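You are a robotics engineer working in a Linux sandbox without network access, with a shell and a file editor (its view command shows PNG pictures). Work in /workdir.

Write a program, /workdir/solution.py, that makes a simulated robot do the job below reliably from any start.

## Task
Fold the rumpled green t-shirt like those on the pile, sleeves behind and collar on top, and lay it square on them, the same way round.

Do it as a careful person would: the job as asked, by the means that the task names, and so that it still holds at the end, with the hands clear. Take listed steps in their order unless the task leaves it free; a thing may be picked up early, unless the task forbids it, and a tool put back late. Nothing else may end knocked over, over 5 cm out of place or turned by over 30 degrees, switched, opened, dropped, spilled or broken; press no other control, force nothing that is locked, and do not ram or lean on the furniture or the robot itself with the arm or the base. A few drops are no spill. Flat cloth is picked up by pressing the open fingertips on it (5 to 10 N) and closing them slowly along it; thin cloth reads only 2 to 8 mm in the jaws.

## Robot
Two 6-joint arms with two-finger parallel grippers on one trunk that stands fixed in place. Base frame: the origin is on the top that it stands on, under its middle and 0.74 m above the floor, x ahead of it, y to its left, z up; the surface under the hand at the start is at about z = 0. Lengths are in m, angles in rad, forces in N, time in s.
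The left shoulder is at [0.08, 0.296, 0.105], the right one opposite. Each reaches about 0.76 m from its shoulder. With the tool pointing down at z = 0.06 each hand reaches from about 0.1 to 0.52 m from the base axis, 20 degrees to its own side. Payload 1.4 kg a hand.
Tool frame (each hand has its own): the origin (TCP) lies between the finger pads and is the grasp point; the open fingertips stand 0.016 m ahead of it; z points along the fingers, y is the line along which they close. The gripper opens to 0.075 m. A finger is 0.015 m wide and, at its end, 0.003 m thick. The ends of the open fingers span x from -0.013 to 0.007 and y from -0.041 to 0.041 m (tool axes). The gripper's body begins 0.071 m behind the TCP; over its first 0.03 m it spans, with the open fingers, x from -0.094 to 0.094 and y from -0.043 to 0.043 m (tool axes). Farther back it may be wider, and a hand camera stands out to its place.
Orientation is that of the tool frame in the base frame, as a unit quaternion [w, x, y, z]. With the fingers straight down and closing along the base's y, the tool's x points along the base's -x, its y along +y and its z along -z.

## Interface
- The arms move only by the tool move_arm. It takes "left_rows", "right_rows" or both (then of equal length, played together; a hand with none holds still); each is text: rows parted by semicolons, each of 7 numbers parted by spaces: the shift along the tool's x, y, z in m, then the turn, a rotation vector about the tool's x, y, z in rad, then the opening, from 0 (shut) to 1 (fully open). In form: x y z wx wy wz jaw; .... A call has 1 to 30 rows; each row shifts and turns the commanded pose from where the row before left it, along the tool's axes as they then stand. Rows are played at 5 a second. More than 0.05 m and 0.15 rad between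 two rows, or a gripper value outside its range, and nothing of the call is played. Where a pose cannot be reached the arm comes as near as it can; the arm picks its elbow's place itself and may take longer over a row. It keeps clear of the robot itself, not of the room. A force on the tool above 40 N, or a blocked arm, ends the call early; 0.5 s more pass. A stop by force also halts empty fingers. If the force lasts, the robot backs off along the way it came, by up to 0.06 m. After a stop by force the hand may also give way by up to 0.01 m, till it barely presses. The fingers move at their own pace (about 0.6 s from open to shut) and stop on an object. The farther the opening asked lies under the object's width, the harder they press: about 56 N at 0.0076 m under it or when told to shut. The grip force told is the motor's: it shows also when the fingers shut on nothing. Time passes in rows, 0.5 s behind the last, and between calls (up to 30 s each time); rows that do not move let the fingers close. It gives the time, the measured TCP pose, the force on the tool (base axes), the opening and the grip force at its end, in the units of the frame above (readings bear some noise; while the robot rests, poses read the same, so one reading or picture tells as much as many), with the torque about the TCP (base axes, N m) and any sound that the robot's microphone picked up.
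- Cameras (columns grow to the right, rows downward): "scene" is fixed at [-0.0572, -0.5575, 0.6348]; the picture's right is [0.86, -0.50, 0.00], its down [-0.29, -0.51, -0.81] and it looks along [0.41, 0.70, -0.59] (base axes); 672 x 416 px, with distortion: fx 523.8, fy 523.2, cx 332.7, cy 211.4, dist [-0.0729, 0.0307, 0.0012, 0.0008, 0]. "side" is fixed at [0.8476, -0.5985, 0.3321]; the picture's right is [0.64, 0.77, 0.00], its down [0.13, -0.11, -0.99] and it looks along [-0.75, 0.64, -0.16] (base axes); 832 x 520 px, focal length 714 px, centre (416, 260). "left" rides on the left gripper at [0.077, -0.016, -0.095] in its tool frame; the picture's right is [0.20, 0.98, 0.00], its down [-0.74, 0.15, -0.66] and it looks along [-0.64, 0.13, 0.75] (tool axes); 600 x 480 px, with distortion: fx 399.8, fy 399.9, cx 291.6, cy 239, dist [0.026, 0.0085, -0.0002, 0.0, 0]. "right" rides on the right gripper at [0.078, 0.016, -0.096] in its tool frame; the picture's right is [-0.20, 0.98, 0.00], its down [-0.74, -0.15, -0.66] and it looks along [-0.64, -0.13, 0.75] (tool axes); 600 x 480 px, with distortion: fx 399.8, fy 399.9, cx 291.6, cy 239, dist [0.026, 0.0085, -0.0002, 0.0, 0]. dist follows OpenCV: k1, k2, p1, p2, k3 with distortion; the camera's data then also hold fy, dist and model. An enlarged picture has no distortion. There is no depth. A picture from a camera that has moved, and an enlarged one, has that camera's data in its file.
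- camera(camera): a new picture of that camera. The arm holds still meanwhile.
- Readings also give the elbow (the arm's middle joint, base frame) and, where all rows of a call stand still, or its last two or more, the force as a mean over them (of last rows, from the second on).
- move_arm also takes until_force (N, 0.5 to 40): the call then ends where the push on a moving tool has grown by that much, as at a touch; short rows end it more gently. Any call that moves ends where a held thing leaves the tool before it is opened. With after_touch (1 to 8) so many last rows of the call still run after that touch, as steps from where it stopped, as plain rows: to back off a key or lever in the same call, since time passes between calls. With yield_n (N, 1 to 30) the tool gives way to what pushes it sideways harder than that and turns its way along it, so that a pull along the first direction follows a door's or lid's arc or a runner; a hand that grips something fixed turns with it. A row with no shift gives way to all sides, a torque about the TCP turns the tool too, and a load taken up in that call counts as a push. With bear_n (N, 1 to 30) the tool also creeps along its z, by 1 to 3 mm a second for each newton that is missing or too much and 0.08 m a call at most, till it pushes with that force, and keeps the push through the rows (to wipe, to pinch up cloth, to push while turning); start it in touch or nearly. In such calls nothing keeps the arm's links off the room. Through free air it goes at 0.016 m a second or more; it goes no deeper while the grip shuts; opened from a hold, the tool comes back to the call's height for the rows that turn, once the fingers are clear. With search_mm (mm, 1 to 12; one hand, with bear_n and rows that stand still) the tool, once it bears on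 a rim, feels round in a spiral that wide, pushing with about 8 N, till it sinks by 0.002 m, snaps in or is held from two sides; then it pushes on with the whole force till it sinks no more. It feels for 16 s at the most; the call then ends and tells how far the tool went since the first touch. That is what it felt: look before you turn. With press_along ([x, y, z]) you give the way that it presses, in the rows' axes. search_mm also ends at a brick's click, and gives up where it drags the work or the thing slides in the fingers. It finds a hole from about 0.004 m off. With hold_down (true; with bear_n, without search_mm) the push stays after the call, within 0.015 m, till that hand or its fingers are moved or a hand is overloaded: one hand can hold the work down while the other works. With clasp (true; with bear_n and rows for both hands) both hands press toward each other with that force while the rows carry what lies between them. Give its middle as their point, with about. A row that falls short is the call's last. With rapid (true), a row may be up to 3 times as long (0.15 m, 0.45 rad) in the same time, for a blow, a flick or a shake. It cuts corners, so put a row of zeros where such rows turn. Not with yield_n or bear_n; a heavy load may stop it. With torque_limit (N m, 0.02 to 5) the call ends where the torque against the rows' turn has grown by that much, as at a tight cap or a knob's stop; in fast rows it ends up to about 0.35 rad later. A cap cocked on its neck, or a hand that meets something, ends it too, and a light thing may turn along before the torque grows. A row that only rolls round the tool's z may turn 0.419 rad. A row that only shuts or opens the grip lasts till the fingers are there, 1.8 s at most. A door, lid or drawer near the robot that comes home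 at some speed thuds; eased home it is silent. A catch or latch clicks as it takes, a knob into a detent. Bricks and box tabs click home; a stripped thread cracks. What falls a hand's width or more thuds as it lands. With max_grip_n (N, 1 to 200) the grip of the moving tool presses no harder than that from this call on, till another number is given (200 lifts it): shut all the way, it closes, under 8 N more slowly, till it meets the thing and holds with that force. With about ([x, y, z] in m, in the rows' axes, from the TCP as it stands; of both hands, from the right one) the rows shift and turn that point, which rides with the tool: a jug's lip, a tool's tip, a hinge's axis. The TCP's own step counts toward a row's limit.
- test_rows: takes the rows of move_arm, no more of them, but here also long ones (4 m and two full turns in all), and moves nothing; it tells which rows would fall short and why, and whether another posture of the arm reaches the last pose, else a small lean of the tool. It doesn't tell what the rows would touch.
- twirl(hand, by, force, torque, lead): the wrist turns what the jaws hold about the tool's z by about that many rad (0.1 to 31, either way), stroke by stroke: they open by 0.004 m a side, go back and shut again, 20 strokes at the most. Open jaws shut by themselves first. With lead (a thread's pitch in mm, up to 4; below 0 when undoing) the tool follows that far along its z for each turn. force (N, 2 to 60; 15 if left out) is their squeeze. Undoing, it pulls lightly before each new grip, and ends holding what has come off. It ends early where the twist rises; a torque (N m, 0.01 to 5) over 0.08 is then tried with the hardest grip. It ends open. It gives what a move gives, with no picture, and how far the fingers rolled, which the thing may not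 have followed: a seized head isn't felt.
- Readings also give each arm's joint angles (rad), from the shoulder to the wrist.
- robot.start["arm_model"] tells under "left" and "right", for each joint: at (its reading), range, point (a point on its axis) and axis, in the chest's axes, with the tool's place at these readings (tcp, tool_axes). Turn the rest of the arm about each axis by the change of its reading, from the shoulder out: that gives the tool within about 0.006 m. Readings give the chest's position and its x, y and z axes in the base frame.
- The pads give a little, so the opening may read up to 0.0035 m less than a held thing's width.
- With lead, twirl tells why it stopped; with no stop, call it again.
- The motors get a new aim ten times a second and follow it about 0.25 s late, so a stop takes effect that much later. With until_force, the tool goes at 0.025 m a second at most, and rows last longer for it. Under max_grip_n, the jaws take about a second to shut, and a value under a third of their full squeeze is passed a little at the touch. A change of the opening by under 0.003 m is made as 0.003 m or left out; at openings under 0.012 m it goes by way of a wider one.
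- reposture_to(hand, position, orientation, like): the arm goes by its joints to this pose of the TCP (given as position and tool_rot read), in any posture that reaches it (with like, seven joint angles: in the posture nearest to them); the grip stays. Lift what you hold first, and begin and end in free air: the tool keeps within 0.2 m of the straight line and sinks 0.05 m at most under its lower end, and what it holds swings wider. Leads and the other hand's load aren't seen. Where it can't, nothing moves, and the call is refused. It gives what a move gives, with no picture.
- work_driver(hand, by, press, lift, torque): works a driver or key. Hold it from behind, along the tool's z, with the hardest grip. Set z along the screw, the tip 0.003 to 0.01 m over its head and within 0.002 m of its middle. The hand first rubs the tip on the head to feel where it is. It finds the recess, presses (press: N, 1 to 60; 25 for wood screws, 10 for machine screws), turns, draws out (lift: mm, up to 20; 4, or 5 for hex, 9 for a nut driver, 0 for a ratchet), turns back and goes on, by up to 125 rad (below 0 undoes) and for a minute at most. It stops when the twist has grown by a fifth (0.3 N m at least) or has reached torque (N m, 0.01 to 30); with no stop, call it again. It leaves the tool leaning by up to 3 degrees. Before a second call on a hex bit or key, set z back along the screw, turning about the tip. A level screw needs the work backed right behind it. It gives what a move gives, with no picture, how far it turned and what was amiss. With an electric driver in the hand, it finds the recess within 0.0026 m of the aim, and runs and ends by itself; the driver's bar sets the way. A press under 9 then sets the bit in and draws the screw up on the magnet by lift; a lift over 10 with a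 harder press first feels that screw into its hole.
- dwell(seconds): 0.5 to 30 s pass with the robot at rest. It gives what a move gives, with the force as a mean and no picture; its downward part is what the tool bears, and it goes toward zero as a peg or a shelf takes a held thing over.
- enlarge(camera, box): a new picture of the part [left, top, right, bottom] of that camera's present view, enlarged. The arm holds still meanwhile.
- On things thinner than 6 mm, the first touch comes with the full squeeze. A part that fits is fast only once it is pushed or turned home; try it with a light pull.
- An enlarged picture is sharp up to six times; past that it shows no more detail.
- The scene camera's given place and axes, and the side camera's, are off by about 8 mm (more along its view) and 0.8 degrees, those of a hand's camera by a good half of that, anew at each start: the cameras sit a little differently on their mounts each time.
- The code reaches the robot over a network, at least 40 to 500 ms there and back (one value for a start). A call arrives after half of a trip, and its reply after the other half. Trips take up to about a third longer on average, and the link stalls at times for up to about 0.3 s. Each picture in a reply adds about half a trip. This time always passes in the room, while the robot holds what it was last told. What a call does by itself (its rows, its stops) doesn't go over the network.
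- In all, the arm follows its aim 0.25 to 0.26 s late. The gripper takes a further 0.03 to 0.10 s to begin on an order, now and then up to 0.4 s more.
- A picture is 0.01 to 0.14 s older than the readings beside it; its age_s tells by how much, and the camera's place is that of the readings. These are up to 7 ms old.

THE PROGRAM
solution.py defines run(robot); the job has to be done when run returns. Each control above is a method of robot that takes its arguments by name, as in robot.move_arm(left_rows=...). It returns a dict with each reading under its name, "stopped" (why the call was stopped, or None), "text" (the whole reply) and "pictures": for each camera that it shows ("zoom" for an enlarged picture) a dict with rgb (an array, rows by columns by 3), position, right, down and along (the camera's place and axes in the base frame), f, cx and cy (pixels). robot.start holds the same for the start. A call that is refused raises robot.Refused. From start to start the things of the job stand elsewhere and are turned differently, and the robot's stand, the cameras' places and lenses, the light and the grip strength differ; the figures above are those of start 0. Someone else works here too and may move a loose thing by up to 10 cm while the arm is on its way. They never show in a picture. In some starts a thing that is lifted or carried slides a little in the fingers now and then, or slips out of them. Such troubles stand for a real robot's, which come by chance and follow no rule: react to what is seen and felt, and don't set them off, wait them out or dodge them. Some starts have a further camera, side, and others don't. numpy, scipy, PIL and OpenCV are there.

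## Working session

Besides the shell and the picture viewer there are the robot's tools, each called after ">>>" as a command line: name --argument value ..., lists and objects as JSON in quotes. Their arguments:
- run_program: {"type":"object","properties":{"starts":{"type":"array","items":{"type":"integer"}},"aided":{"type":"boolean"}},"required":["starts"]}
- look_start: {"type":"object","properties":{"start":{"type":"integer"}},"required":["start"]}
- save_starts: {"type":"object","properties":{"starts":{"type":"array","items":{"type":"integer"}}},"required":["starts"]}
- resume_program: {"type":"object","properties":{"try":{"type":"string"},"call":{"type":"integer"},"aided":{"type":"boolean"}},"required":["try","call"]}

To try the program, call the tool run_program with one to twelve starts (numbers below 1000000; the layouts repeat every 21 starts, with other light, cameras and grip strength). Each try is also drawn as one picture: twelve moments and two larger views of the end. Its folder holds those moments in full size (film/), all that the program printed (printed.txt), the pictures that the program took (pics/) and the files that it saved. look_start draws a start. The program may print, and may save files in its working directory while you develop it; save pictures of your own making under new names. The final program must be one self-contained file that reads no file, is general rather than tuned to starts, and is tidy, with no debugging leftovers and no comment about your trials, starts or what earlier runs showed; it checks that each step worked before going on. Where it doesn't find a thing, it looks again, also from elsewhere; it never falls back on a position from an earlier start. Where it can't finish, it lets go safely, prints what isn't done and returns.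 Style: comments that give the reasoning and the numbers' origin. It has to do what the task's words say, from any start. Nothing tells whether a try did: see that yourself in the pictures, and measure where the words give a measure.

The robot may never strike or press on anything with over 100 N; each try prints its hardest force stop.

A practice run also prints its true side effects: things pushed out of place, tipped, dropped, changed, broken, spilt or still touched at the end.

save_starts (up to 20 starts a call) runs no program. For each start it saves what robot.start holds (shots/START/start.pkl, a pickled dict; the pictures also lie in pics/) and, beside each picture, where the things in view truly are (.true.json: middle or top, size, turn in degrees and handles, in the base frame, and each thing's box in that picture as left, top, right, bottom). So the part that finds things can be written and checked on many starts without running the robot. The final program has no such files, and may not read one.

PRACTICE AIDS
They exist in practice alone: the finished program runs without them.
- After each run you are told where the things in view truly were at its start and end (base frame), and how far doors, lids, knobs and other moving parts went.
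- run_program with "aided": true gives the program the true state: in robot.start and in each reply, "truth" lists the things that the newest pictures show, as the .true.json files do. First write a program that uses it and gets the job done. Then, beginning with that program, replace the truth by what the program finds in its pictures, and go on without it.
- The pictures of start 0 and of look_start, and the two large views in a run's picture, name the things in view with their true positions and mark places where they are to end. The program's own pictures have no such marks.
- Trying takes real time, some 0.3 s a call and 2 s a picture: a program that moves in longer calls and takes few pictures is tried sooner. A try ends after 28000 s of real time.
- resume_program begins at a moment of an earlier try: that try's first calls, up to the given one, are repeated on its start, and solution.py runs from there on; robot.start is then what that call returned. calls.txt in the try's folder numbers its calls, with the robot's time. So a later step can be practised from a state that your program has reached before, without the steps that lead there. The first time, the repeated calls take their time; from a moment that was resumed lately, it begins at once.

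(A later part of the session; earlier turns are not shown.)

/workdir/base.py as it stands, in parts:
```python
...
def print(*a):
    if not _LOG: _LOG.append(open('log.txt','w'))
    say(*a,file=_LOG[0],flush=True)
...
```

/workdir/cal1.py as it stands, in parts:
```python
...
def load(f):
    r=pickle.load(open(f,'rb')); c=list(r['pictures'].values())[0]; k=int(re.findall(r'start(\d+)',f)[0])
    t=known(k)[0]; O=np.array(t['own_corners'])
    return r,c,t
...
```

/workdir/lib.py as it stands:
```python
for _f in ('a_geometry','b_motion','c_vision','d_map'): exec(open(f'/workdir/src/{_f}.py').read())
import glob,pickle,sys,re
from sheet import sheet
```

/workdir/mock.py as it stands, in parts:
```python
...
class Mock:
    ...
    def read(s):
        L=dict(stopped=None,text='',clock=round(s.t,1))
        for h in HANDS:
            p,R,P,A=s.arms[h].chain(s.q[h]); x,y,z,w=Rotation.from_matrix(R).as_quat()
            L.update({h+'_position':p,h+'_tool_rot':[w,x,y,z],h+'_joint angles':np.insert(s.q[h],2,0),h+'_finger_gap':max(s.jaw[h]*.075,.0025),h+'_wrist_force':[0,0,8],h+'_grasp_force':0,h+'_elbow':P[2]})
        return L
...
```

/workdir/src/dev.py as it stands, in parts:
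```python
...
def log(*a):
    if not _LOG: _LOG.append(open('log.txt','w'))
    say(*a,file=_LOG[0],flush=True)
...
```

```bash
cd /workdir && cat maps.py res.py mock.py t22.py; ls runs | tail -12; python maps.py 030 m_end 5 380; python res.py 030
```

```text
"""maps.py RUN tags(comma) cols w : cropped maps / photos, per start"""
from lib import *
runs=sorted([r for x in sys.argv[1].split(',') for r in glob.glob(f'runs/{x}*')],key=lambda r:(r[5:8],int(re.findall(r'start(\d+)',r)[0])))
ims=[];lab=[]
for r in runs:
    for tag in sys.argv[2].split(','):
        for f in sorted(glob.glob(f'{r}/{tag[0]}_*{tag[1:]}.jpg')):
            im=cv2.imread(f)
            if tag[0]=='m':
                g=(im[...,1].astype(int)-im[...,2]>12).astype(np.uint8); g=cv2.morphologyEx(g,cv2.MORPH_OPEN,np.ones((7,7)))
                n,l,st,c=cv2.connectedComponentsWithStats(g); k=1+st[1:,4].argmax() if n>1 else 0
                if 'half' in tag: k=1+np.where(st[1:,4]>8000,c[1:,0],1e9).argmin()
                h=180 if re.search('end|pile|pack',tag) else 290; cx,cy=int(st[k,0]+st[k,2]/2),int(st[k,1]+st[k,3]/2)
                im=cv2.getRectSubPix(im,(2*h,int(2*h*(0.55 if 'strip' in tag and len(sys.argv)>5 else 1))),(cx,cy))
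            ims.append(im); lab.append(r[5:].replace('start','s')+' '+f.split('/')[-1][6:-4])
sheet(ims,'v/a.png',int(sys.argv[3]),int(sys.argv[4]),lab); print(len(ims))
"""res.py RUN [tag]: truth of the shirt in the true pile frame (mm)"""
import sys,glob,re,ast,numpy as np,json
tag=sys.argv[2] if len(sys.argv)>2 else 'end'
for r in sorted([r for x in sys.argv[1].split(',') for r in glob.glob(f'runs/{x}*')],key=lambda r:(r[5:8],int(re.findall(r'start(\d+)',r)[0]))):
    P=open(r+'/printed.txt').read(); L=open(r+'/log.txt').read()
    m=re.findall(rf'    {tag} c (\[.*?\]\]) own (\[.*?\]\]) neck (\[.*?\]) open (\S+) top (\S+)(?: mid (\[.*?\]) pile (\[.*?\]))?',L)
    if not m: continue
    m=m[-1]
    if m[6]: x,y,yaw=ast.literal_eval(m[6])
    else: (x,y,_),yaw=ast.literal_eval(re.findall(r'pile \[.*?\] \S+ (\[.*\])',P)[-1])[0]; x*=1e3;y*=1e3
    f=lambda p:(complex(p[0]-x,p[1]-y)*np.exp(-1j*np.radians(yaw+90)))
    S=lambda p:f'({f(p).real:4.0f},{f(p).imag:4.0f},{p[2]-42:3d})'
    C=sorted(ast.literal_eval(m[0]),key=lambda p:np.angle(f(p))); O=ast.literal_eval(m[1])
    print(f'{r[5:]:12}','C',*[S(p) for p in C],'hem',*[S(p) for p in O[:2]],'cuff',*[S(p) for p in O[2:]],'neck',S(ast.literal_eval(m[2])),'top',round(float(m[4])*1e3)-42,'mid',S(ast.literal_eval(m[5])) if m[5] else '',m[3])
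"""kinematic stand-in for the robot: reports elbow angle, IK errors and clearances per call"""
import pickle, numpy as np, os
os.makedirs('/tmp/mock',exist_ok=True); os.chdir('/tmp/mock')
G={}; exec(open('/workdir/solution.py').read(),G); globals().update({k:v for k,v in G.items() if not k.startswith('__')})
S0=pickle.load(open('/workdir/shots/2/start.pkl','rb'))
def spheres(arm,q):
    p,R,P,A=arm.chain(q); S=[];N=[]
    def add(c,r,n): S.append([*c,r]); N.append(n)
    add(arm.foot+[0,0,.04],.045,'base'); add(P[1],.05,'base')
    for f in np.linspace(.15,.85,6): add(P[1]+(P[2]-P[1])*f,.035,'upper')
    add(P[2],.055,'elbow')
    for f in np.linspace(.15,.85,6): add(P[2]+(P[3]-P[2])*f,.033,'fore')
    add(P[3],.04,'w1'); hub=p-R[:,2]*0.171; d=P[4]-hub; d/=np.linalg.norm(d); add(hub+d*0.085,.04,'w2'); add(hub+d*0.04,.04,'w2')
    for z in(-.19,-.15,-.11): add(p+R[:,2]*z,.036,'motor')
    for x in(-.075,-.04,.04,.075):
        for y in(-.025,.025): add(p+R@[x,y,-.085],.02,'body')
    add(p+R@[.105,0,-.125],.025,'cam'); add(p+R@[0,0,-.035],.02,'finger')
    return np.array(S),N
MAST=np.array([[0,0,0.03,.055]]+[[*(vec(0,0,.08)+(vec(-.057,-.557,.66)-vec(0,0,.08))*f*0),.02] for f in np.linspace(0,1,2)]+[[-0.02*z,0,z,.025] for z in np.linspace(.1,.8,15)])
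class Mock:
    class Refused(Exception): pass
    def __init__(s,quiet=False):
        s.start=dict(S0); s.arms={h:Arm(S0['arm_model'][h],vec(0,0,.1049)) for h in HANDS}
        for a in s.arms.values(): a.low=a.low-0.05; a.high=a.high+0.05; a.low[2]=0.25; a.within_reach=lambda t,x:x
        s.q={h:np.array(S0[h+'_joint angles'])[Arm.MOVING] for h in HANDS}; s.cmd={h:s.arms[h].pose(s.q[h]) for h in HANDS}; s.jaw={h:1 for h in HANDS}; s.n=0; s.t=0; s.quiet=quiet; s.worst={}
        s.start=dict(S0,**s.read())
    def read(s):
        L=dict(stopped=None,text='',clock=round(s.t,1))
        for h in HANDS:
            p,R,P,A=s.arms[h].chain(s.q[h]); x,y,z,w=Rotation.from_matrix(R).as_quat()
            L.update({h+'_position':p,h+'_tool_rot':[w,x,y,z],h+'_joint angles':np.insert(s.q[h],2,0),h+'_finger_gap':max(s.jaw[h]*.075,.0025),h+'_wrist_force':[0,0,8],h+'_grasp_force':0,h+'_elbow':P[2]})
        return L
    def move_arm(s,**kw):
        rows={h:np.array([[float(x) for x in r.split()] for r in kw[h+'_rows'].split(';')]) for h in HANDS if h+'_rows' in kw}; s.n+=1
        W={}
        def rec(k,v,tag=''):
            if k not in W or v<W[k][0]: W[k]=(v,tag)
        for i in range(len(next(iter(rows.values())))):
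            for h in rows:
                r=rows[h][i]; assert np.linalg.norm(r[:3])<=.05*(3 if kw.get('rapid') else 1) and np.linalg.norm(r[3:6])<=.15*(3 if kw.get('rapid') else 1) and 0<=r[6]<=1,r
                p,R=s.cmd[h]; s.cmd[h]=p,R=p+R@r[:3],R@turn(r[3:6]); s.jaw[h]=r[6]
                if 'bear_n' in kw: s.cmd[h]=p,R=p-UP*(p+TIP*R[:,2])[2]+UP*.004,R
                q=s.arms[h].solve(p+TIP*R[:,2],R,s.q[h]); rec('jump',-np.abs(q-s.q[h]).max(),h[0]); s.q[h]=q; pp,RR=s.arms[h].pose(q)
                rec('ik',-np.linalg.norm(pp-p)-0.1*np.linalg.norm(rotvec(RR.T@R)),h[0]); rec('elbow',q[2],h[0])
            (a,na),(b,nb)=[spheres(s.arms[h],s.q[h]) for h in HANDS]
            D=np.linalg.norm(a[:,None,:3]-b[None,:,:3],axis=2)-a[:,3:]-b[:,3]; i,j=np.unravel_index(D.argmin(),D.shape); rec('arms',D.min(),na[i]+'/'+nb[j])
            c=np.r_[a,b]; n=['l'+x for x in na]+['r'+x for x in nb]; mv=np.array(['base' not in x for x in n])
            for k,d in dict(w45=0.54-c[:,:2]@along(45)[:2]-c[:,3],s45=0.40-c[:,:2]@along(135)[:2]-c[:,3],w0=0.595-c[:,0]-c[:,3],s0=0.47-c[:,1]-c[:,3],table=np.where(mv,c[:,2]-c[:,3],1),mast=(np.linalg.norm(c[:,None,:3]-MAST[None,:,:3],axis=2)-c[:,3:]-MAST[:,3]).min(1)).items(): rec(k,d.min(),n[d.argmin()])
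            for hh,(x,nx) in zip('lr',((a,na),(b,nb))):
                lo=np.array([m in('base','upper') for m in nx]); hi=np.array([m in('motor','body','cam','finger') for m in nx])
                rec('self',(np.linalg.norm(x[lo][:,None,:3]-x[hi][None,:,:3],axis=2)-x[lo][:,3:]-x[hi][:,3]).min(),hh)
            s.t+=.2
        s.t+=.7; lim=dict(jump=-.4,ik=-.003,elbow=.6,arms=.03,w45=.015,s45=.025,w0=.015,s0=.025,table=.01,mast=.025,self=.02)
        bad=[f'{k} {v:.3f} {t}' for k,(v,t) in W.items() if v<lim[k]]
        for k,v in W.items(): s.worst[k]=min(s.worst.get(k,(9,'')),v)
        if bad and not s.quiet: print(s.n,{h[0]:(s.cmd[h][0]*1e3).round().astype(int).tolist() for h in rows},bad)
        return s.read()
    def camera(s,camera): return {'pictures':{camera:S0['pictures'][camera if camera!='side' else 'scene']}}
    def dwell(s,seconds): return s.read()
def fresh(quiet=False):
    r=Spy(Mock(quiet)); J=Job(r); r.H=J.hands; return J
G['snap']=lambda *a:None
exec(open('/workdir/mock.py').read())
J=fresh(); H=J.hands; H.swing({h:PARK for h in HANDS}); H.view=lambda h:None
J.look(); print('halve'); halve(J,Frame((0.283,-0.167),79))
for c,a in (((.506,-.296),46),((.541,-.331),46),((.298,-.417),1),((.198,-.517),1)):
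    print('slide',c); inspect(J,Frame(c,a)); slide(J,Frame(c,a),WORK); inspect(J,WORK)
J.look(right=(NEAR,)); print('wrap'); J.hands.robot.r.worst={}; wrap_sides(J,HALVED,0.212,WORK); inspect(J,WORK); print(J.hands.robot.r.worst)
029_start8
029_start9
030_start0
030_start1
030_start10
030_start12
030_start13
030_start3
030_start4
030_start5
030_start7
030_start8
10
030_start0   C (-114, -87,  3) (  91, -97, 16) (  91,  91, 14) (-103,  83, 31) hem (  71,  60,  4) (  51,  -7,  1) cuff ( -11,  14,  0) (  45,  12,  1) neck (  97, -17,  4) top 57 mid  0.3
030_start1   C (-141, -81, 18) (  95,-114,  8) (  94,  80,  7) ( -88,  82, 25) hem ( -52, -32, 10) ( -52,  26,  3) cuff (  19,  -8,  1) (  51,  37,  1) neck ( 112, -17,  1) top 49 mid  0.33
030_start3   C ( -98, -97, 21) ( 115,-100, -8) ( 108,  74, 27) ( -97,  81, 26) hem (  55,  22,  1) (  63, -29,  9) cuff (  12,   2,  2) (  53,  37,  0) neck ( 120, -21, -5) top 56 mid  0.31
030_start4   C (-112, -81, 24) ( 107, -95,  6) (  95,  85, 22) ( -87,  82, 27) hem (  70,  27,  7) (  59, -14, 20) cuff (  27,  -0,  1) (  51,  -4, 16) neck ( 108, -15,  1) top 60 mid  0.28
030_start5   C (-107, -88, 37) ( 113, -66, 12) (  80,  87, 26) ( -92,  85,  0) hem (  66,  15,  1) (  45,   3,  1) cuff ( -20,  11,  1) (  20,  28,  4) neck ( 101, -13,  3) top 62 mid  0.28
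030_start7   C (-112,-112, 15) (  74,-110,  9) (  89,  91, 25) (-102,  82, 35) hem (  79,  30,  1) (  69, -39,  1) cuff (  -3,  14,  1) (  27,  27,  0) neck ( 102,  -3,  2) top 42 mid  0.31
030_start8   C (-100,-119, -4) ( 111, -96, 12) ( 102,  93, 25) ( -89,  89,  6) hem (  35,  60,  7) (  41, -25,  5) cuff (  22,   6,  1) (  42,  48,  1) neck ( 117,   2,  1) top 47 mid  0.34
030_start10  C (-111, -68, 48) ( 114, -85,  9) (  95,  93, 18) ( -88,  84, 23) hem (  55,  -3, 20) (  65, -16,  8) cuff (  39,   7,  1) (  46, -24, 22) neck ( 113,  -4,  2) top 56 mid  0.29
030_start12  C (-118,-101,  5) ( 110, -87,  5) (  92, 101,  6) ( -93,  81, 32) hem ( -58, -61, 19) ( -60,  18,  1) cuff (  18,  10,  2) (  43,   9,  1) neck ( 115,  -7,  2) top 41 mid  0.33
030_start13  C ( -80,-111, 31) ( 117,-107,  9) ( 122,  62,  4) ( -94,  80, 33) hem (  92,  43,  1) (  79, -34,  4) cuff (  52,  -1,  1) (  71,  85,  7) neck ( 115,   8,  1) top 45 mid  0.31
```

View /workdir/v/a.png

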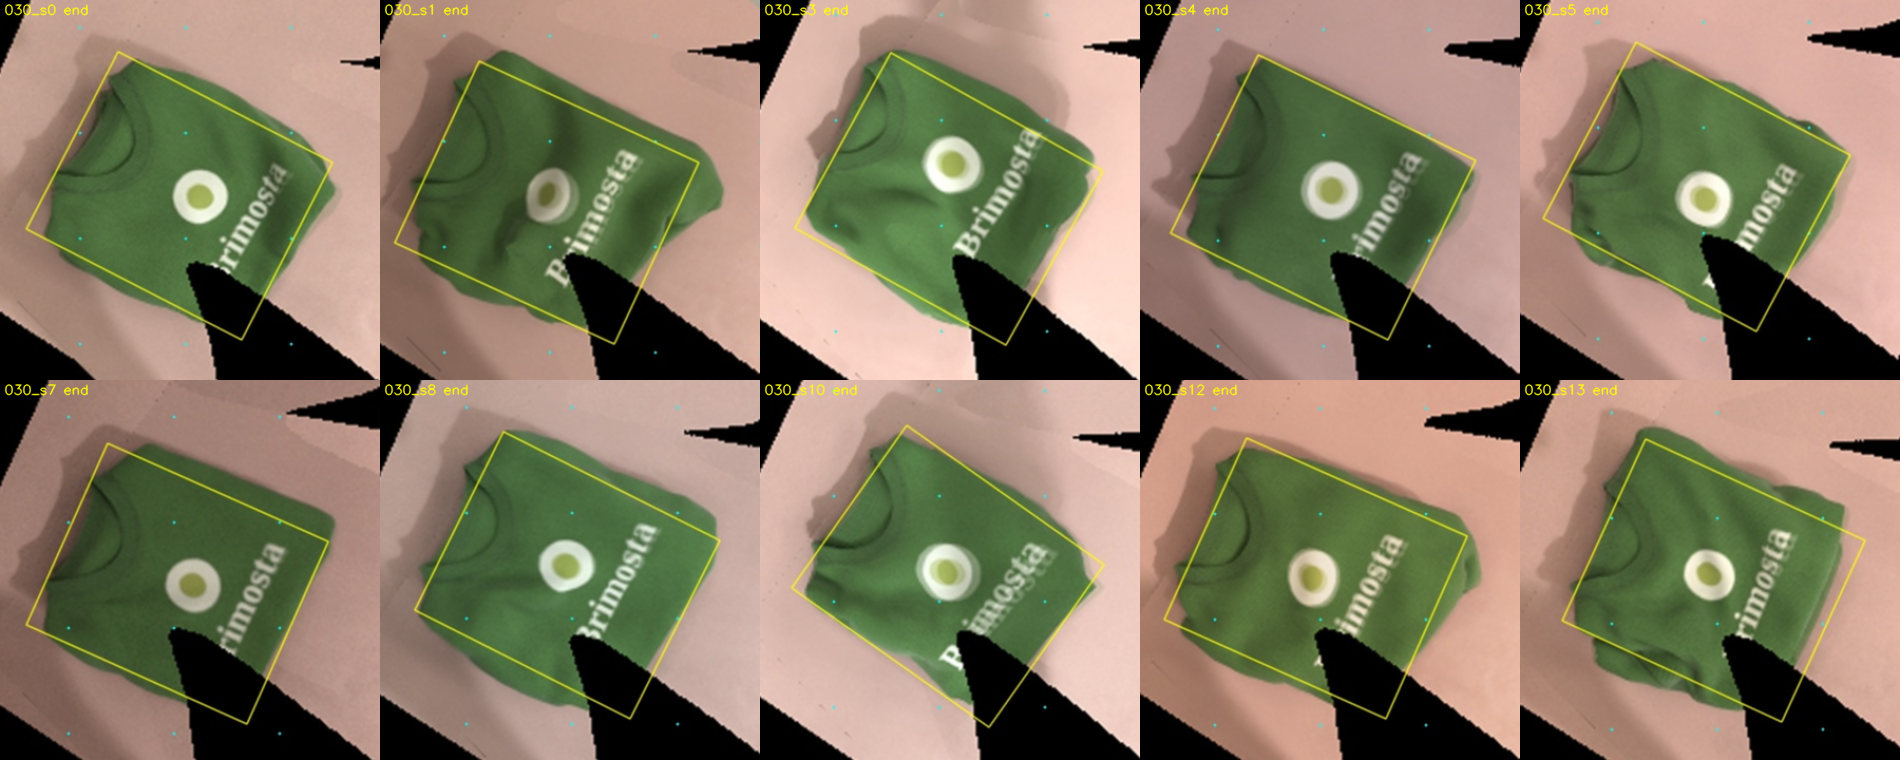

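```bash
cd /workdir && ls runs/030_start7 | head -60; cat runs/030_start7/printed.txt; python - <<'E'
import json,glob
print(json.dumps(json.load(open('shots/7/pics/000_scene.true.json')),indent=0)[:3000].replace('\n',' '))
E
python maps.py 030 pside_end,pscene_end 4 480
```

```text
calls.txt
film
film.png
log.txt
m_054_flat.jpg
m_073_pile.jpg
m_085_pile.jpg
m_092_half.jpg
m_116_end.jpg
m_133_homeend.jpg
p_066_scene_hang.jpg
p_104_scene_over.jpg
p_105_side_over.jpg
p_107_scene_rev.jpg
p_109_left_laid.jpg
p_110_right_laid.jpg
p_116_rawend.jpg
p_117_scene_end.jpg
p_118_side_end.jpg
p_133_rawhomeend.jpg
pics
printed.txt
solution.py
state_54.pkl
state_92.pkl
{'w': 0.05, 'zrev': 0.185, 'close': {'max_grip_n': 25}, 'halve': {'s': 0.21, 'hi': [0.23, 0.225], 'mid': [0.14, 0.19]}}
{'left': (0.0021, 26.0), 'right': (0.0021, 25.6)} 4] open 0.94 top 0.025
state 54
{'left': (0.0028, 26.7), 'right': (0.0028, 26.7)} 3] open 0.49 top 0.032
pile [ 0.443 -0.203  0.   ] 66 [([0.435, -0.2, 0.031], -24.0), ([0.446, -0.193, 0.01], -26.0)]
halved [0.338 0.003 0.   ] 70 0.0035 w 0.321 [np.float64(0.193), np.float64(0.208), np.float64(0.208), np.float64(0.217), np.float64(0.203)]
state 92
{'left': (0.0042, 26.6), 'right': (0.0056, 26.0)}
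c [[388, -82, 67], [319, -260, 77], [492, -348, 57], [566, -177, 51]] own [[440, -116, 43], [499, -153, 43], [421, -197, 43], [421, -164, 42]] neck [479, -108, 44] open 0.31 top 0.084
{ "time_s": 0.0, "things": [ { "name": "green t-shirt", "centre": [ 0.238, 0.024, 0.009 ], "corners": [ [ 0.219, 0.263, 0.003 ], [ 0.043, 0.065, 0.002 ], [ 0.334, -0.164, 0.003 ], [ 0.427, 0.052, 0.007 ] ], "top_z": 0.051, "own_corners": [ [ 0.043, 0.065, 0.002 ], [ 0.187, -0.127, 0.002 ], [ 0.343, -0.156, 0.002 ], [ 0.231, 0.26, 0.003 ] ], "lies_open": 0.64, "neck": [ 0.407, 0.06, 0.002 ], "box": [ 296, 251, 482, 394 ] }, { "name": "folded green t-shirt", "centre": [ 0.506, -0.296, 0.031 ], "size": [ 0.189, 0.229, 0.021 ], "yaw": -44.0, "tilt": 0, "foot_top_z": [ 0.021, 0.042 ] }, { "name": "folded green t-shirt", "centre": [ 0.519, -0.294, 0.01 ], "size": [ 0.189, 0.229, 0.021 ], "yaw": -46.0, "tilt": 0, "foot_top_z": [ -0.002, 0.022 ] } ] }
20
```

View /workdir/v/a.png

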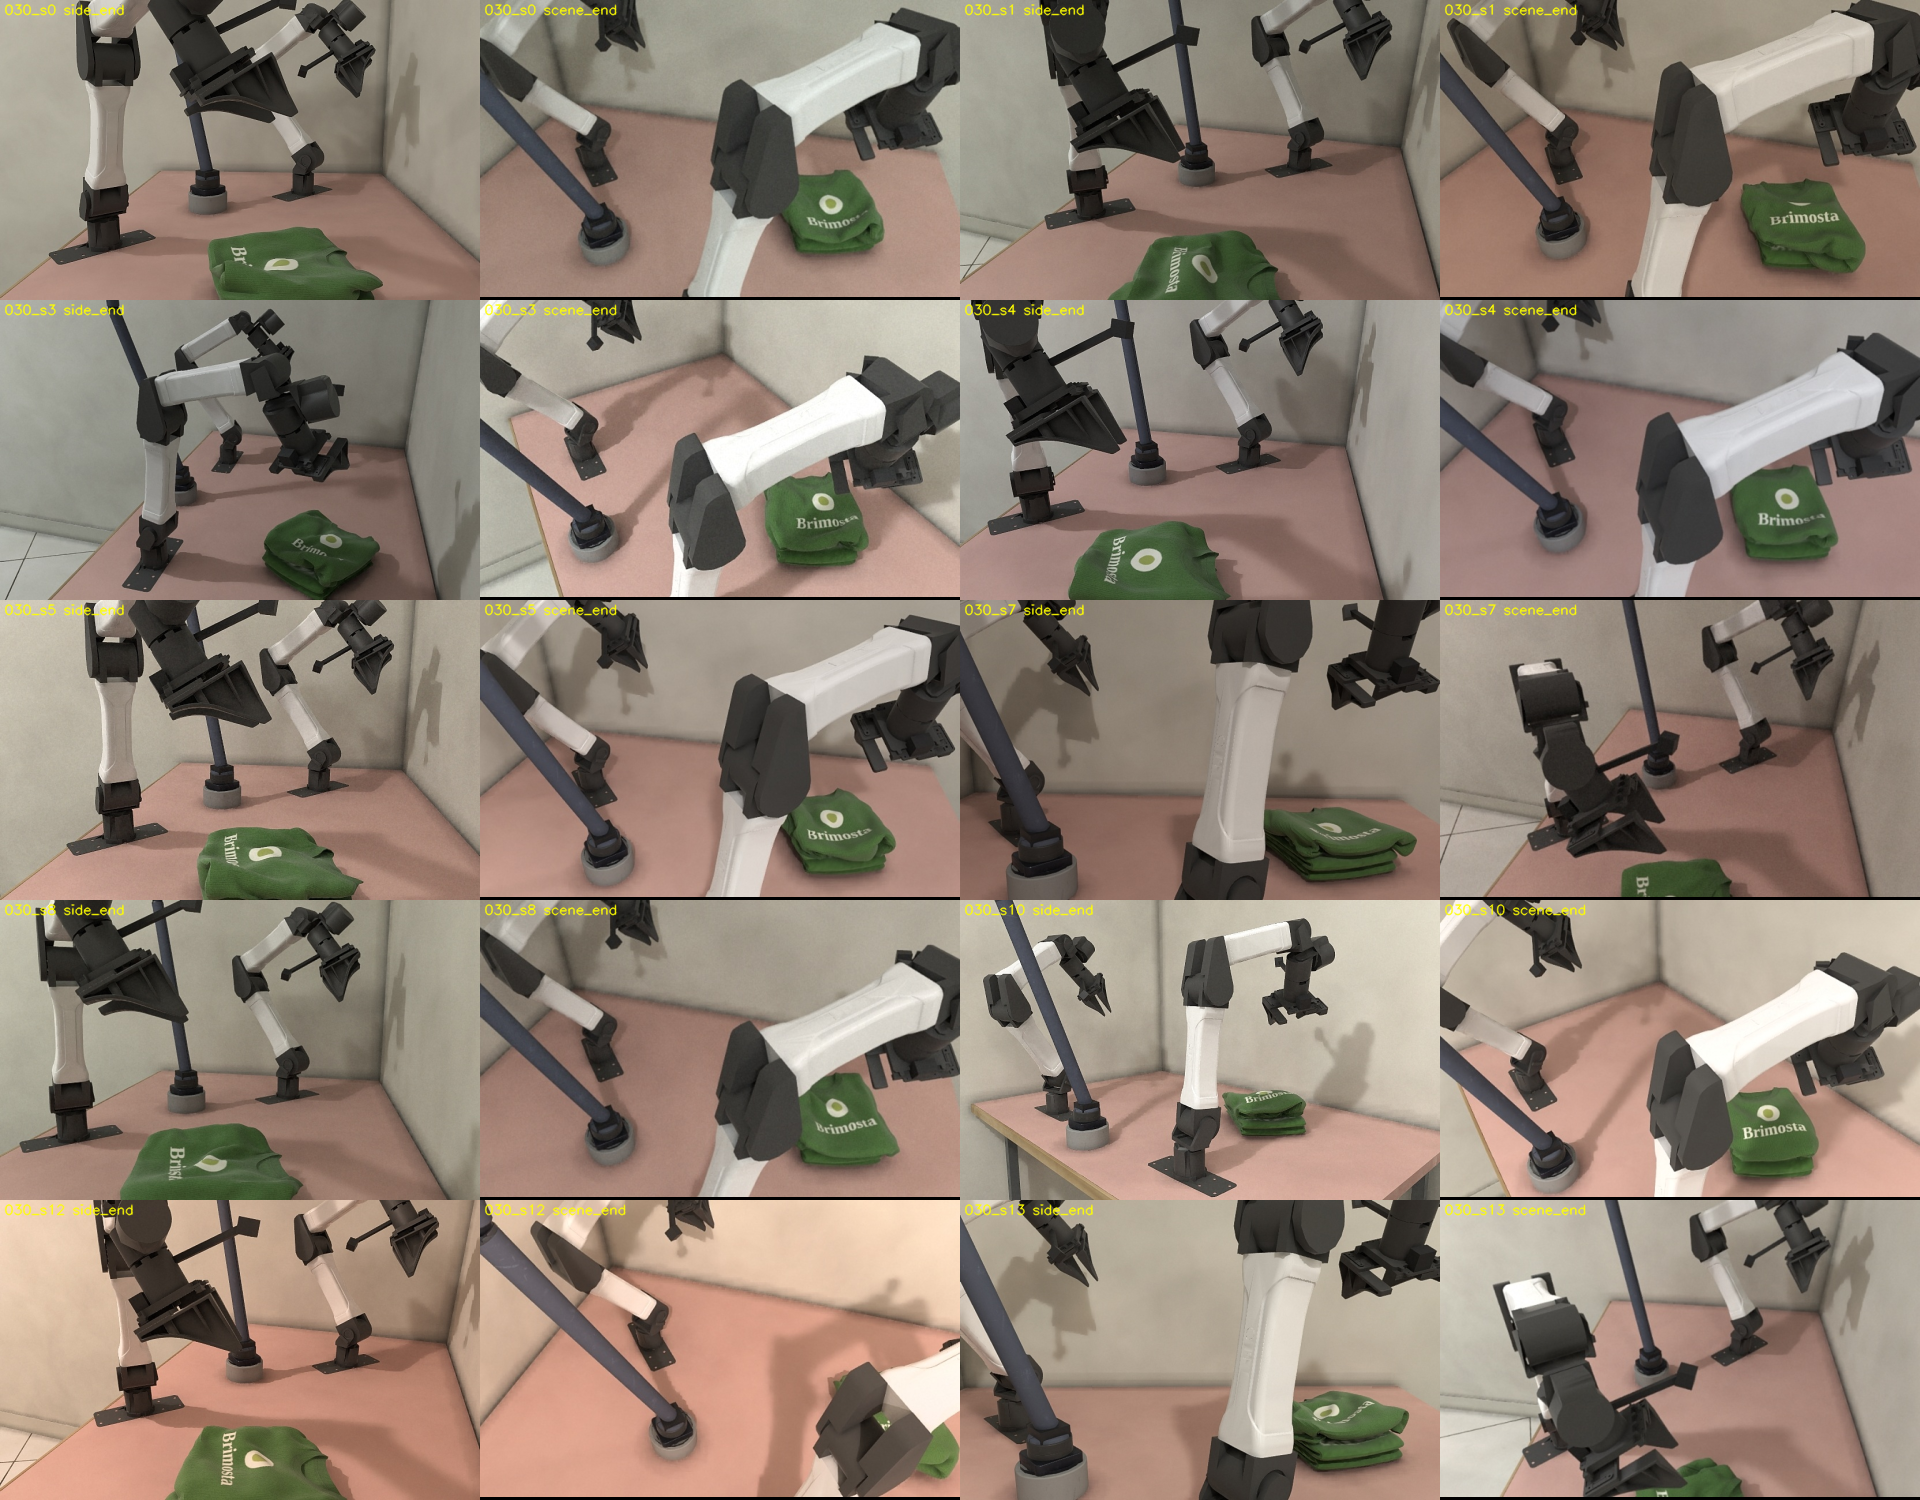

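```bash
cd /workdir && python maps.py 030_start1,030_start7,030_start5 pleft_laid,pright_laid,pscene_rev,pscene_over 4 470
```

```text
24
```

View /workdir/v/a.png

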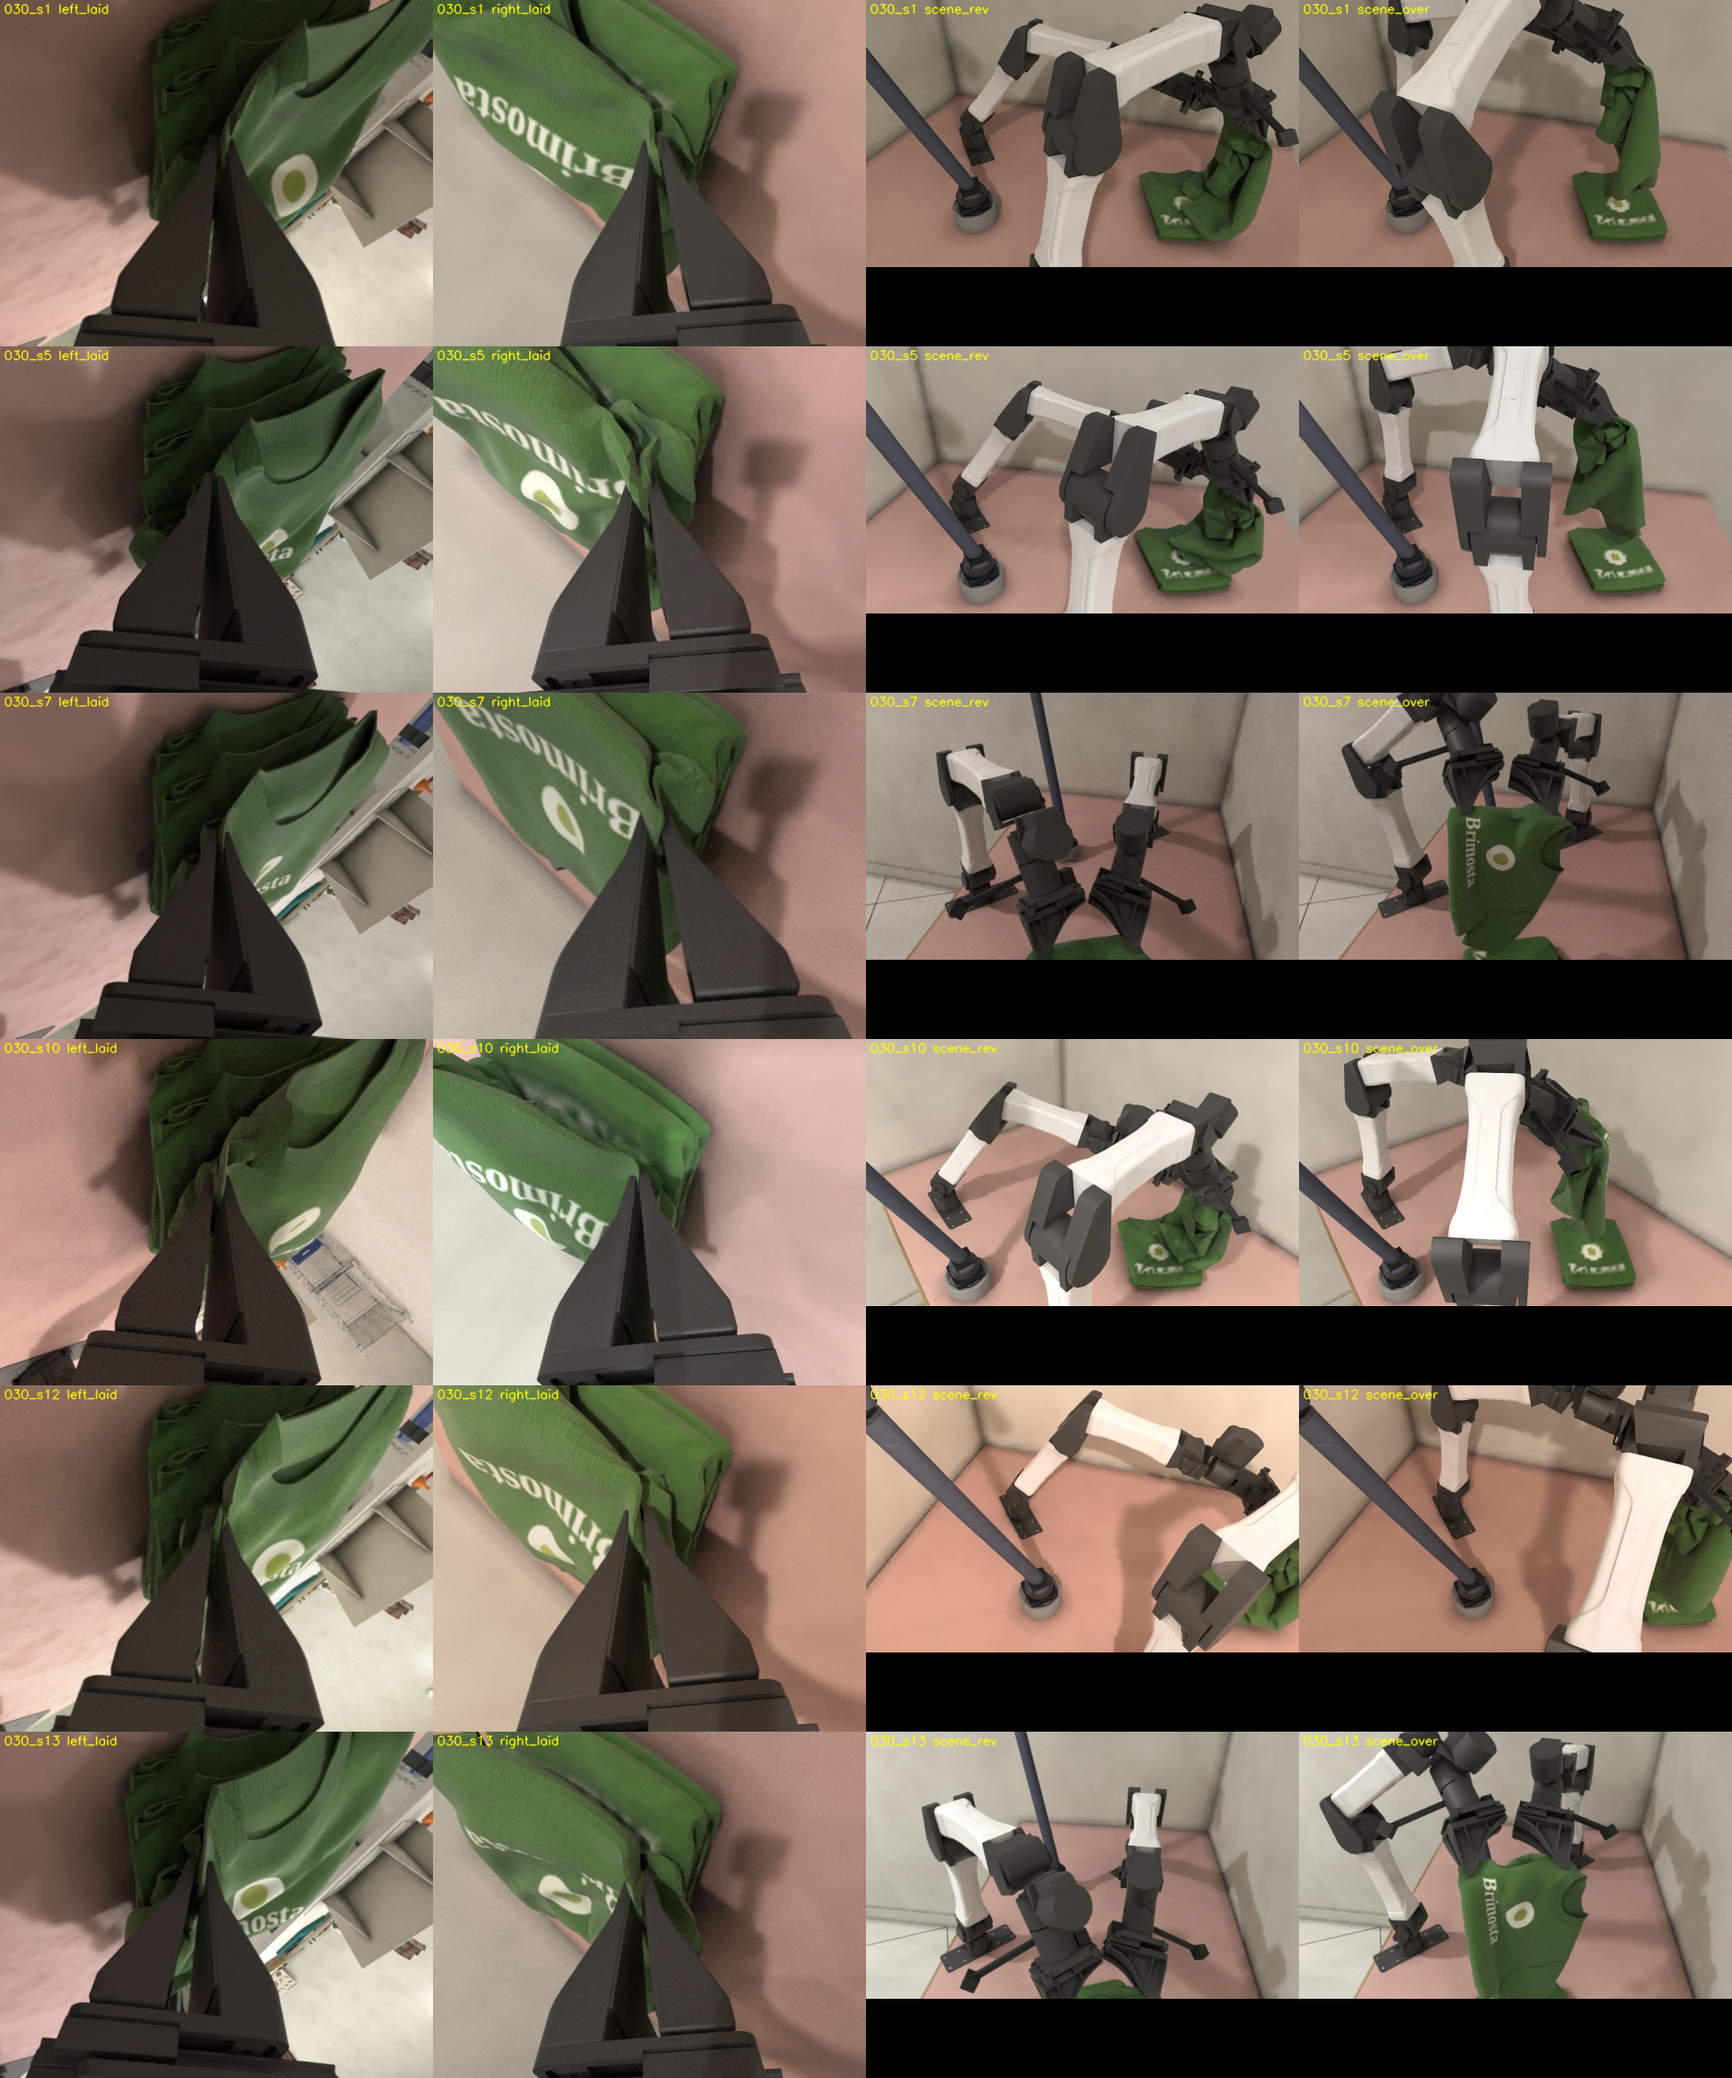

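```bash
cd /workdir && python - <<'E'
import glob,re,ast,json,numpy as np
for r in sorted(glob.glob('runs/030*'),key=lambda r:int(r.split('start')[1])):
    P=open(r+'/printed.txt').read(); L=open(r+'/log.txt').read()
    o=re.search(r'halved \[(.*?)\] (\d+) (\S+) w (\S+) (.*)',P); x,y,_=map(float,o[1].split()); yaw=float(o[2])
    m=re.findall(r'    half c (\[.*?\]\]) own (\[.*?\]\]) neck (\[.*?\])',L)[-1]
    f=lambda p:(complex(p[0]-x*1e3,p[1]-y*1e3)*np.exp(-1j*np.radians(yaw)))
    S=lambda p:f'({f(p).real:4.0f},{f(p).imag:4.0f})'
    print(r[9:],*[S(p) for p in ast.literal_eval(m[1])],'neck',S(ast.literal_eval(m[2])),re.findall(r'0\.\d+',o[5]),o[4], re.findall(r"'left': \((0\.\d+).*?'right': \((0\.\d+)",P))
    print('     ',[re.findall(r'array\(\[(.*?)\]',l) for l in L.split('\n') if 'pinch miss' in l], L.count('again'))
for k in range(21):
    T=json.load(open(f'shots/{k}/pics/000_scene.true.json'))['things'] if glob.glob(f'shots/{k}/pics/000_scene.true.json') else []
    p=[t for t in T if t['name'].startswith('folded')]
    if len(p)==2:
        d=complex(*(np.array(p[1]['centre'])-p[0]['centre'])[:2])*np.exp(-1j*np.radians(p[0]['yaw']+90)); print(k,p[0]['centre'],p[0]['yaw'],np.round(d*1e3),p[1]['yaw'])
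E
python -c "
import pickle;S=pickle.load(open('/workdir/shots/2/start.pkl','rb'));print(S['arm_model']['right']['range'])"
```

```text
start0 ( 169, 148) ( 216,-137) ( 113,-145) ( 138, 191) neck ( 223,  13) ['0.209', '0.226', '0.213', '0.221', '0.212'] 0.314 [('0.0024', '0.0038'), ('0.0027', '0.0032'), ('0.0054', '0.0062')]
      [[' 1., -0.,  7.', ' 0., -0.,  5.'], [' 1., -4., 10.', '2., 2., 5.'], [' 1., -1.,  4.', '2., 4., 8.']] 0
start1 ( 127, 133) ( 161,-162) (  90,-181) ( 133, 166) neck ( 217, -25) ['0.197', '0.215', '0.214', '0.213', '0.204'] 0.298 [('0.0027', '0.0035'), ('0.0019', '0.0029'), ('0.005', '0.0051')]
      [[' 1., -0.,  4.', '3., 2., 7.'], [' 2., -3.,  7.', '0., 0., 7.'], [' 2., -1., -2.', '2., 5., 7.']] 1
start3 ( 144, 135) ( 180,-157) (  90,-194) ( 161, 163) neck ( 227, -16) ['0.2', '0.214', '0.227', '0.235', '0.216'] 0.316 [('0.0033', '0.0019'), ('0.003', '0.003'), ('0.0037', '0.0048')]
      [[' 3., -1.,  5.', '1., 1., 5.'], [' 3., -5.,  9.', '1., 1., 3.'], [' 1., -0.,  3.', '1., 2., 5.']] 1
start4 ( 157, 162) ( 181,-130) (  85,-156) ( 147, 201) neck ( 209,  11) ['0.198', '0.22', '0.211', '0.22', '0.202'] 0.332 [('0.0026', '0.0037'), ('0.003', '0.0033'), ('0.0037', '0.0044')]
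      [['0., 1., 5.', '2., 1., 7.'], [' 1., -3.,  9.', '2., 3., 7.'], ['1., 0., 2.', '4., 6., 9.']] 1
start5 ( 127, 162) ( 197,-123) (  94,-157) ( 118, 174) neck ( 191,  13) ['0.176', '0.201', '0.197', '0.214', '0.196'] 0.322 [('0.0022', '0.0038'), ('0.0032', '0.0029'), ('0.0029', '0.007')]
      [[' 0., -1.,  5.', '1., 1., 5.'], [' 3., -4.,  7.', '2., 2., 7.'], [' 3., -1.,  0.', '2., 4., 8.']] 0
start7 ( 166, 176) ( 194,-137) (  85,-154) ( 129, 183) neck ( 208,  19) ['0.193', '0.208', '0.208', '0.217', '0.203'] 0.321 [('0.0021', '0.0021'), ('0.0028', '0.0028'), ('0.0042', '0.0056')]
      [['-1.,  0.,  7.', '1., 2., 7.'], [' 2., -3., 11.', '2., 2., 7.'], [' 2., -0.,  4.', '1., 3., 9.']] 0
start8 ( 141, 135) ( 174,-142) ( 117,-170) ( 139, 175) neck ( 234,  11) ['0.209', '0.232', '0.223', '0.237', '0.221'] 0.318 [('0.0036', '0.0022'), ('0.0038', '0.0034'), ('0.0048', '0.006')]
      [['-1.,  1.,  7.', '1., 2., 5.'], [' 2., -2., 10.', '1., 1., 4.'], [' 5., -1.,  2.', '1., 2., 5.']] 1
start10 ( 119, 152) ( 179,-118) (  85,-139) (  89, 200) neck ( 209,   8) ['0.203', '0.223', '0.21', '0.221', '0.205'] 0.317 [('0.002', '0.002'), ('0.0022', '0.0032'), ('0.0043', '0.0024')]
      [[' 1., -2.,  4.', '-0., -0.,  4.'], [' 1., -4.,  9.', '0., 1., 5.'], [' 2., -1.,  2.', '1., 0., 5.']] 1
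start12 ( 108, 168) ( 170,-145) ( 109,-165) ( 148, 182) neck ( 216,   1) ['0.202', '0.218', '0.214', '0.228', '0.213'] 0.322 [('0.0034', '0.0037'), ('0.0019', '0.0029'), ('0.0045', '0.0062')]
      [[' 0., -2.,  8.', '1., 1., 5.'], [' 2., -3., 10.', '2., 1., 5.'], ['2., 0., 2.', '2., 4., 6.']] 1
start13 ( 178, 165) ( 171,-162) (  98,-165) ( 164, 166) neck ( 207,   7) ['0.198', '0.213', '0.213', '0.228', '0.21'] 0.314 [('0.0025', '0.0022'), ('0.0036', '0.0029'), ('0.0065', '0.0061')]
      [[' 0., -1.,  7.', '2., 2., 6.'], [' 3., -6., 10.', '4., 2., 7.'], [' 1., -1.,  3.', '2., 4., 8.']] 1
0 [0.506, -0.296, 0.031] -44.0 (10-8j) -46.0
1 [0.506, -0.296, 0.031] -44.0 (10-8j) -46.0
2 [0.248, -0.467, 0.031] -89.0 (11-7j) -91.0
3 [0.298, -0.417, 0.031] -89.0 (11-7j) -91.0
4 [0.541, -0.331, 0.031] -44.0 (10-8j) -46.0
5 [0.506, -0.296, 0.031] -44.0 (10-8j) -46.0
6 [0.506, -0.296, 0.031] -44.0 (10-8j) -46.0
7 [0.506, -0.296, 0.031] -44.0 (10-8j) -46.0
8 [0.506, -0.296, 0.031] -44.0 (10-8j) -46.0
9 [0.198, -0.517, 0.031] -89.0 (11-7j) -91.0
10 [0.298, -0.417, 0.031] -89.0 (11-7j) -91.0
11 [0.541, -0.331, 0.031] -44.0 (10-8j) -46.0
12 [0.506, -0.296, 0.031] -44.0 (10-8j) -46.0
13 [0.506, -0.296, 0.031] -44.0 (10-8j) -46.0
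14 [0.506, -0.296, 0.031] -44.0 (10-8j) -46.0
15 [0.506, -0.296, 0.031] -44.0 (10-8j) -46.0
16 [0.298, -0.417, 0.031] -89.0 (11-7j) -91.0
18 [0.506, -0.296, 0.031] -44.0 (10-8j) -46.0
19 [0.298, -0.417, 0.031] -89.0 (11-7j) -91.0
20 [0.506, -0.296, 0.031] -44.0 (10-8j) -46.0
[[-2.58309, 3.01942], [-1.53589, 2.05949], [0.0, 0.0], [0.03491, 3.05433], [-1.53589, 1.53589], [0.03491, 3.10669], [-2.05949, 2.05949]]
```

```bash
cd /workdir && python - <<'E'
import glob,re,ast,json,numpy as np
for r in sorted(glob.glob('runs/030*'),key=lambda r:int(r.split('start')[1])):
    L=open(r+'/log.txt').read()
    o=re.search(r'flat \[(.*?)\] (\S+) (\S+) (\S+)',L); x,y,_=map(float,o[1].split()); yaw=float(o[2])
    m=re.findall(r'    flat c (\[.*?\]\]) own (\[.*?\]\]) neck (\[.*?\])',L)[-1]
    f=lambda p:(complex(p[0]-x*1e3,p[1]-y*1e3)*np.exp(-1j*np.radians(yaw)))
    S=lambda p:f'({f(p).real:4.0f},{f(p).imag:4.0f})'
    print(r[9:],*[S(p) for p in ast.literal_eval(m[1])],'neck',S(ast.literal_eval(m[2])),round(x,3),round(y,3),round(yaw),o[3][:6],o[4][:5])
E
python maps.py 030 mflat,mhalf 5 380
```

```text
start0 (  -5, 153) (  12,-170) ( 303,-198) ( 334, 184) neck ( 427,  10) 0.281 -0.161 78 0.0051 0.410
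start1 (  -7, 152) (  -5,-124) ( 256,-198) ( 308, 156) neck ( 406, -22) 0.298 -0.168 82 0.0071 0.393
start3 (   6, 148) (  -4,-156) ( 268,-229) ( 349, 156) neck ( 401, -35) 0.277 -0.17 81 0.0023 0.398
start4 (  -1, 181) (  -0,-143) ( 298,-199) ( 360, 180) neck ( 400,   9) 0.275 -0.172 79 0.0015 0.398
start5 (  -9, 165) ( -14,-139) ( 274,-189) ( 333, 147) neck ( 407,   2) 0.286 -0.164 80 0.0047 0.392
start7 (  -0, 167) (  -3,-148) ( 301,-230) ( 340, 166) neck ( 412,  -2) 0.264 -0.169 77 0.0015 0.410
start8 (  -0, 148) (  12,-163) ( 314,-234) ( 344, 155) neck ( 421,  -5) 0.272 -0.174 78 0.0021 0.409
start10 (  -4, 170) ( -10,-134) ( 285,-216) ( 310, 186) neck ( 381, -17) 0.259 -0.158 77 0.0025 0.380
start12 (   1, 173) (  -0,-152) ( 287,-200) ( 328, 154) neck ( 425,   1) 0.278 -0.168 79 0.0015 0.407
start13 (  -8, 166) ( -11,-154) ( 260,-147) ( 329, 160) neck ( 386,  -7) 0.275 -0.169 78 0.0012 0.394
20
```

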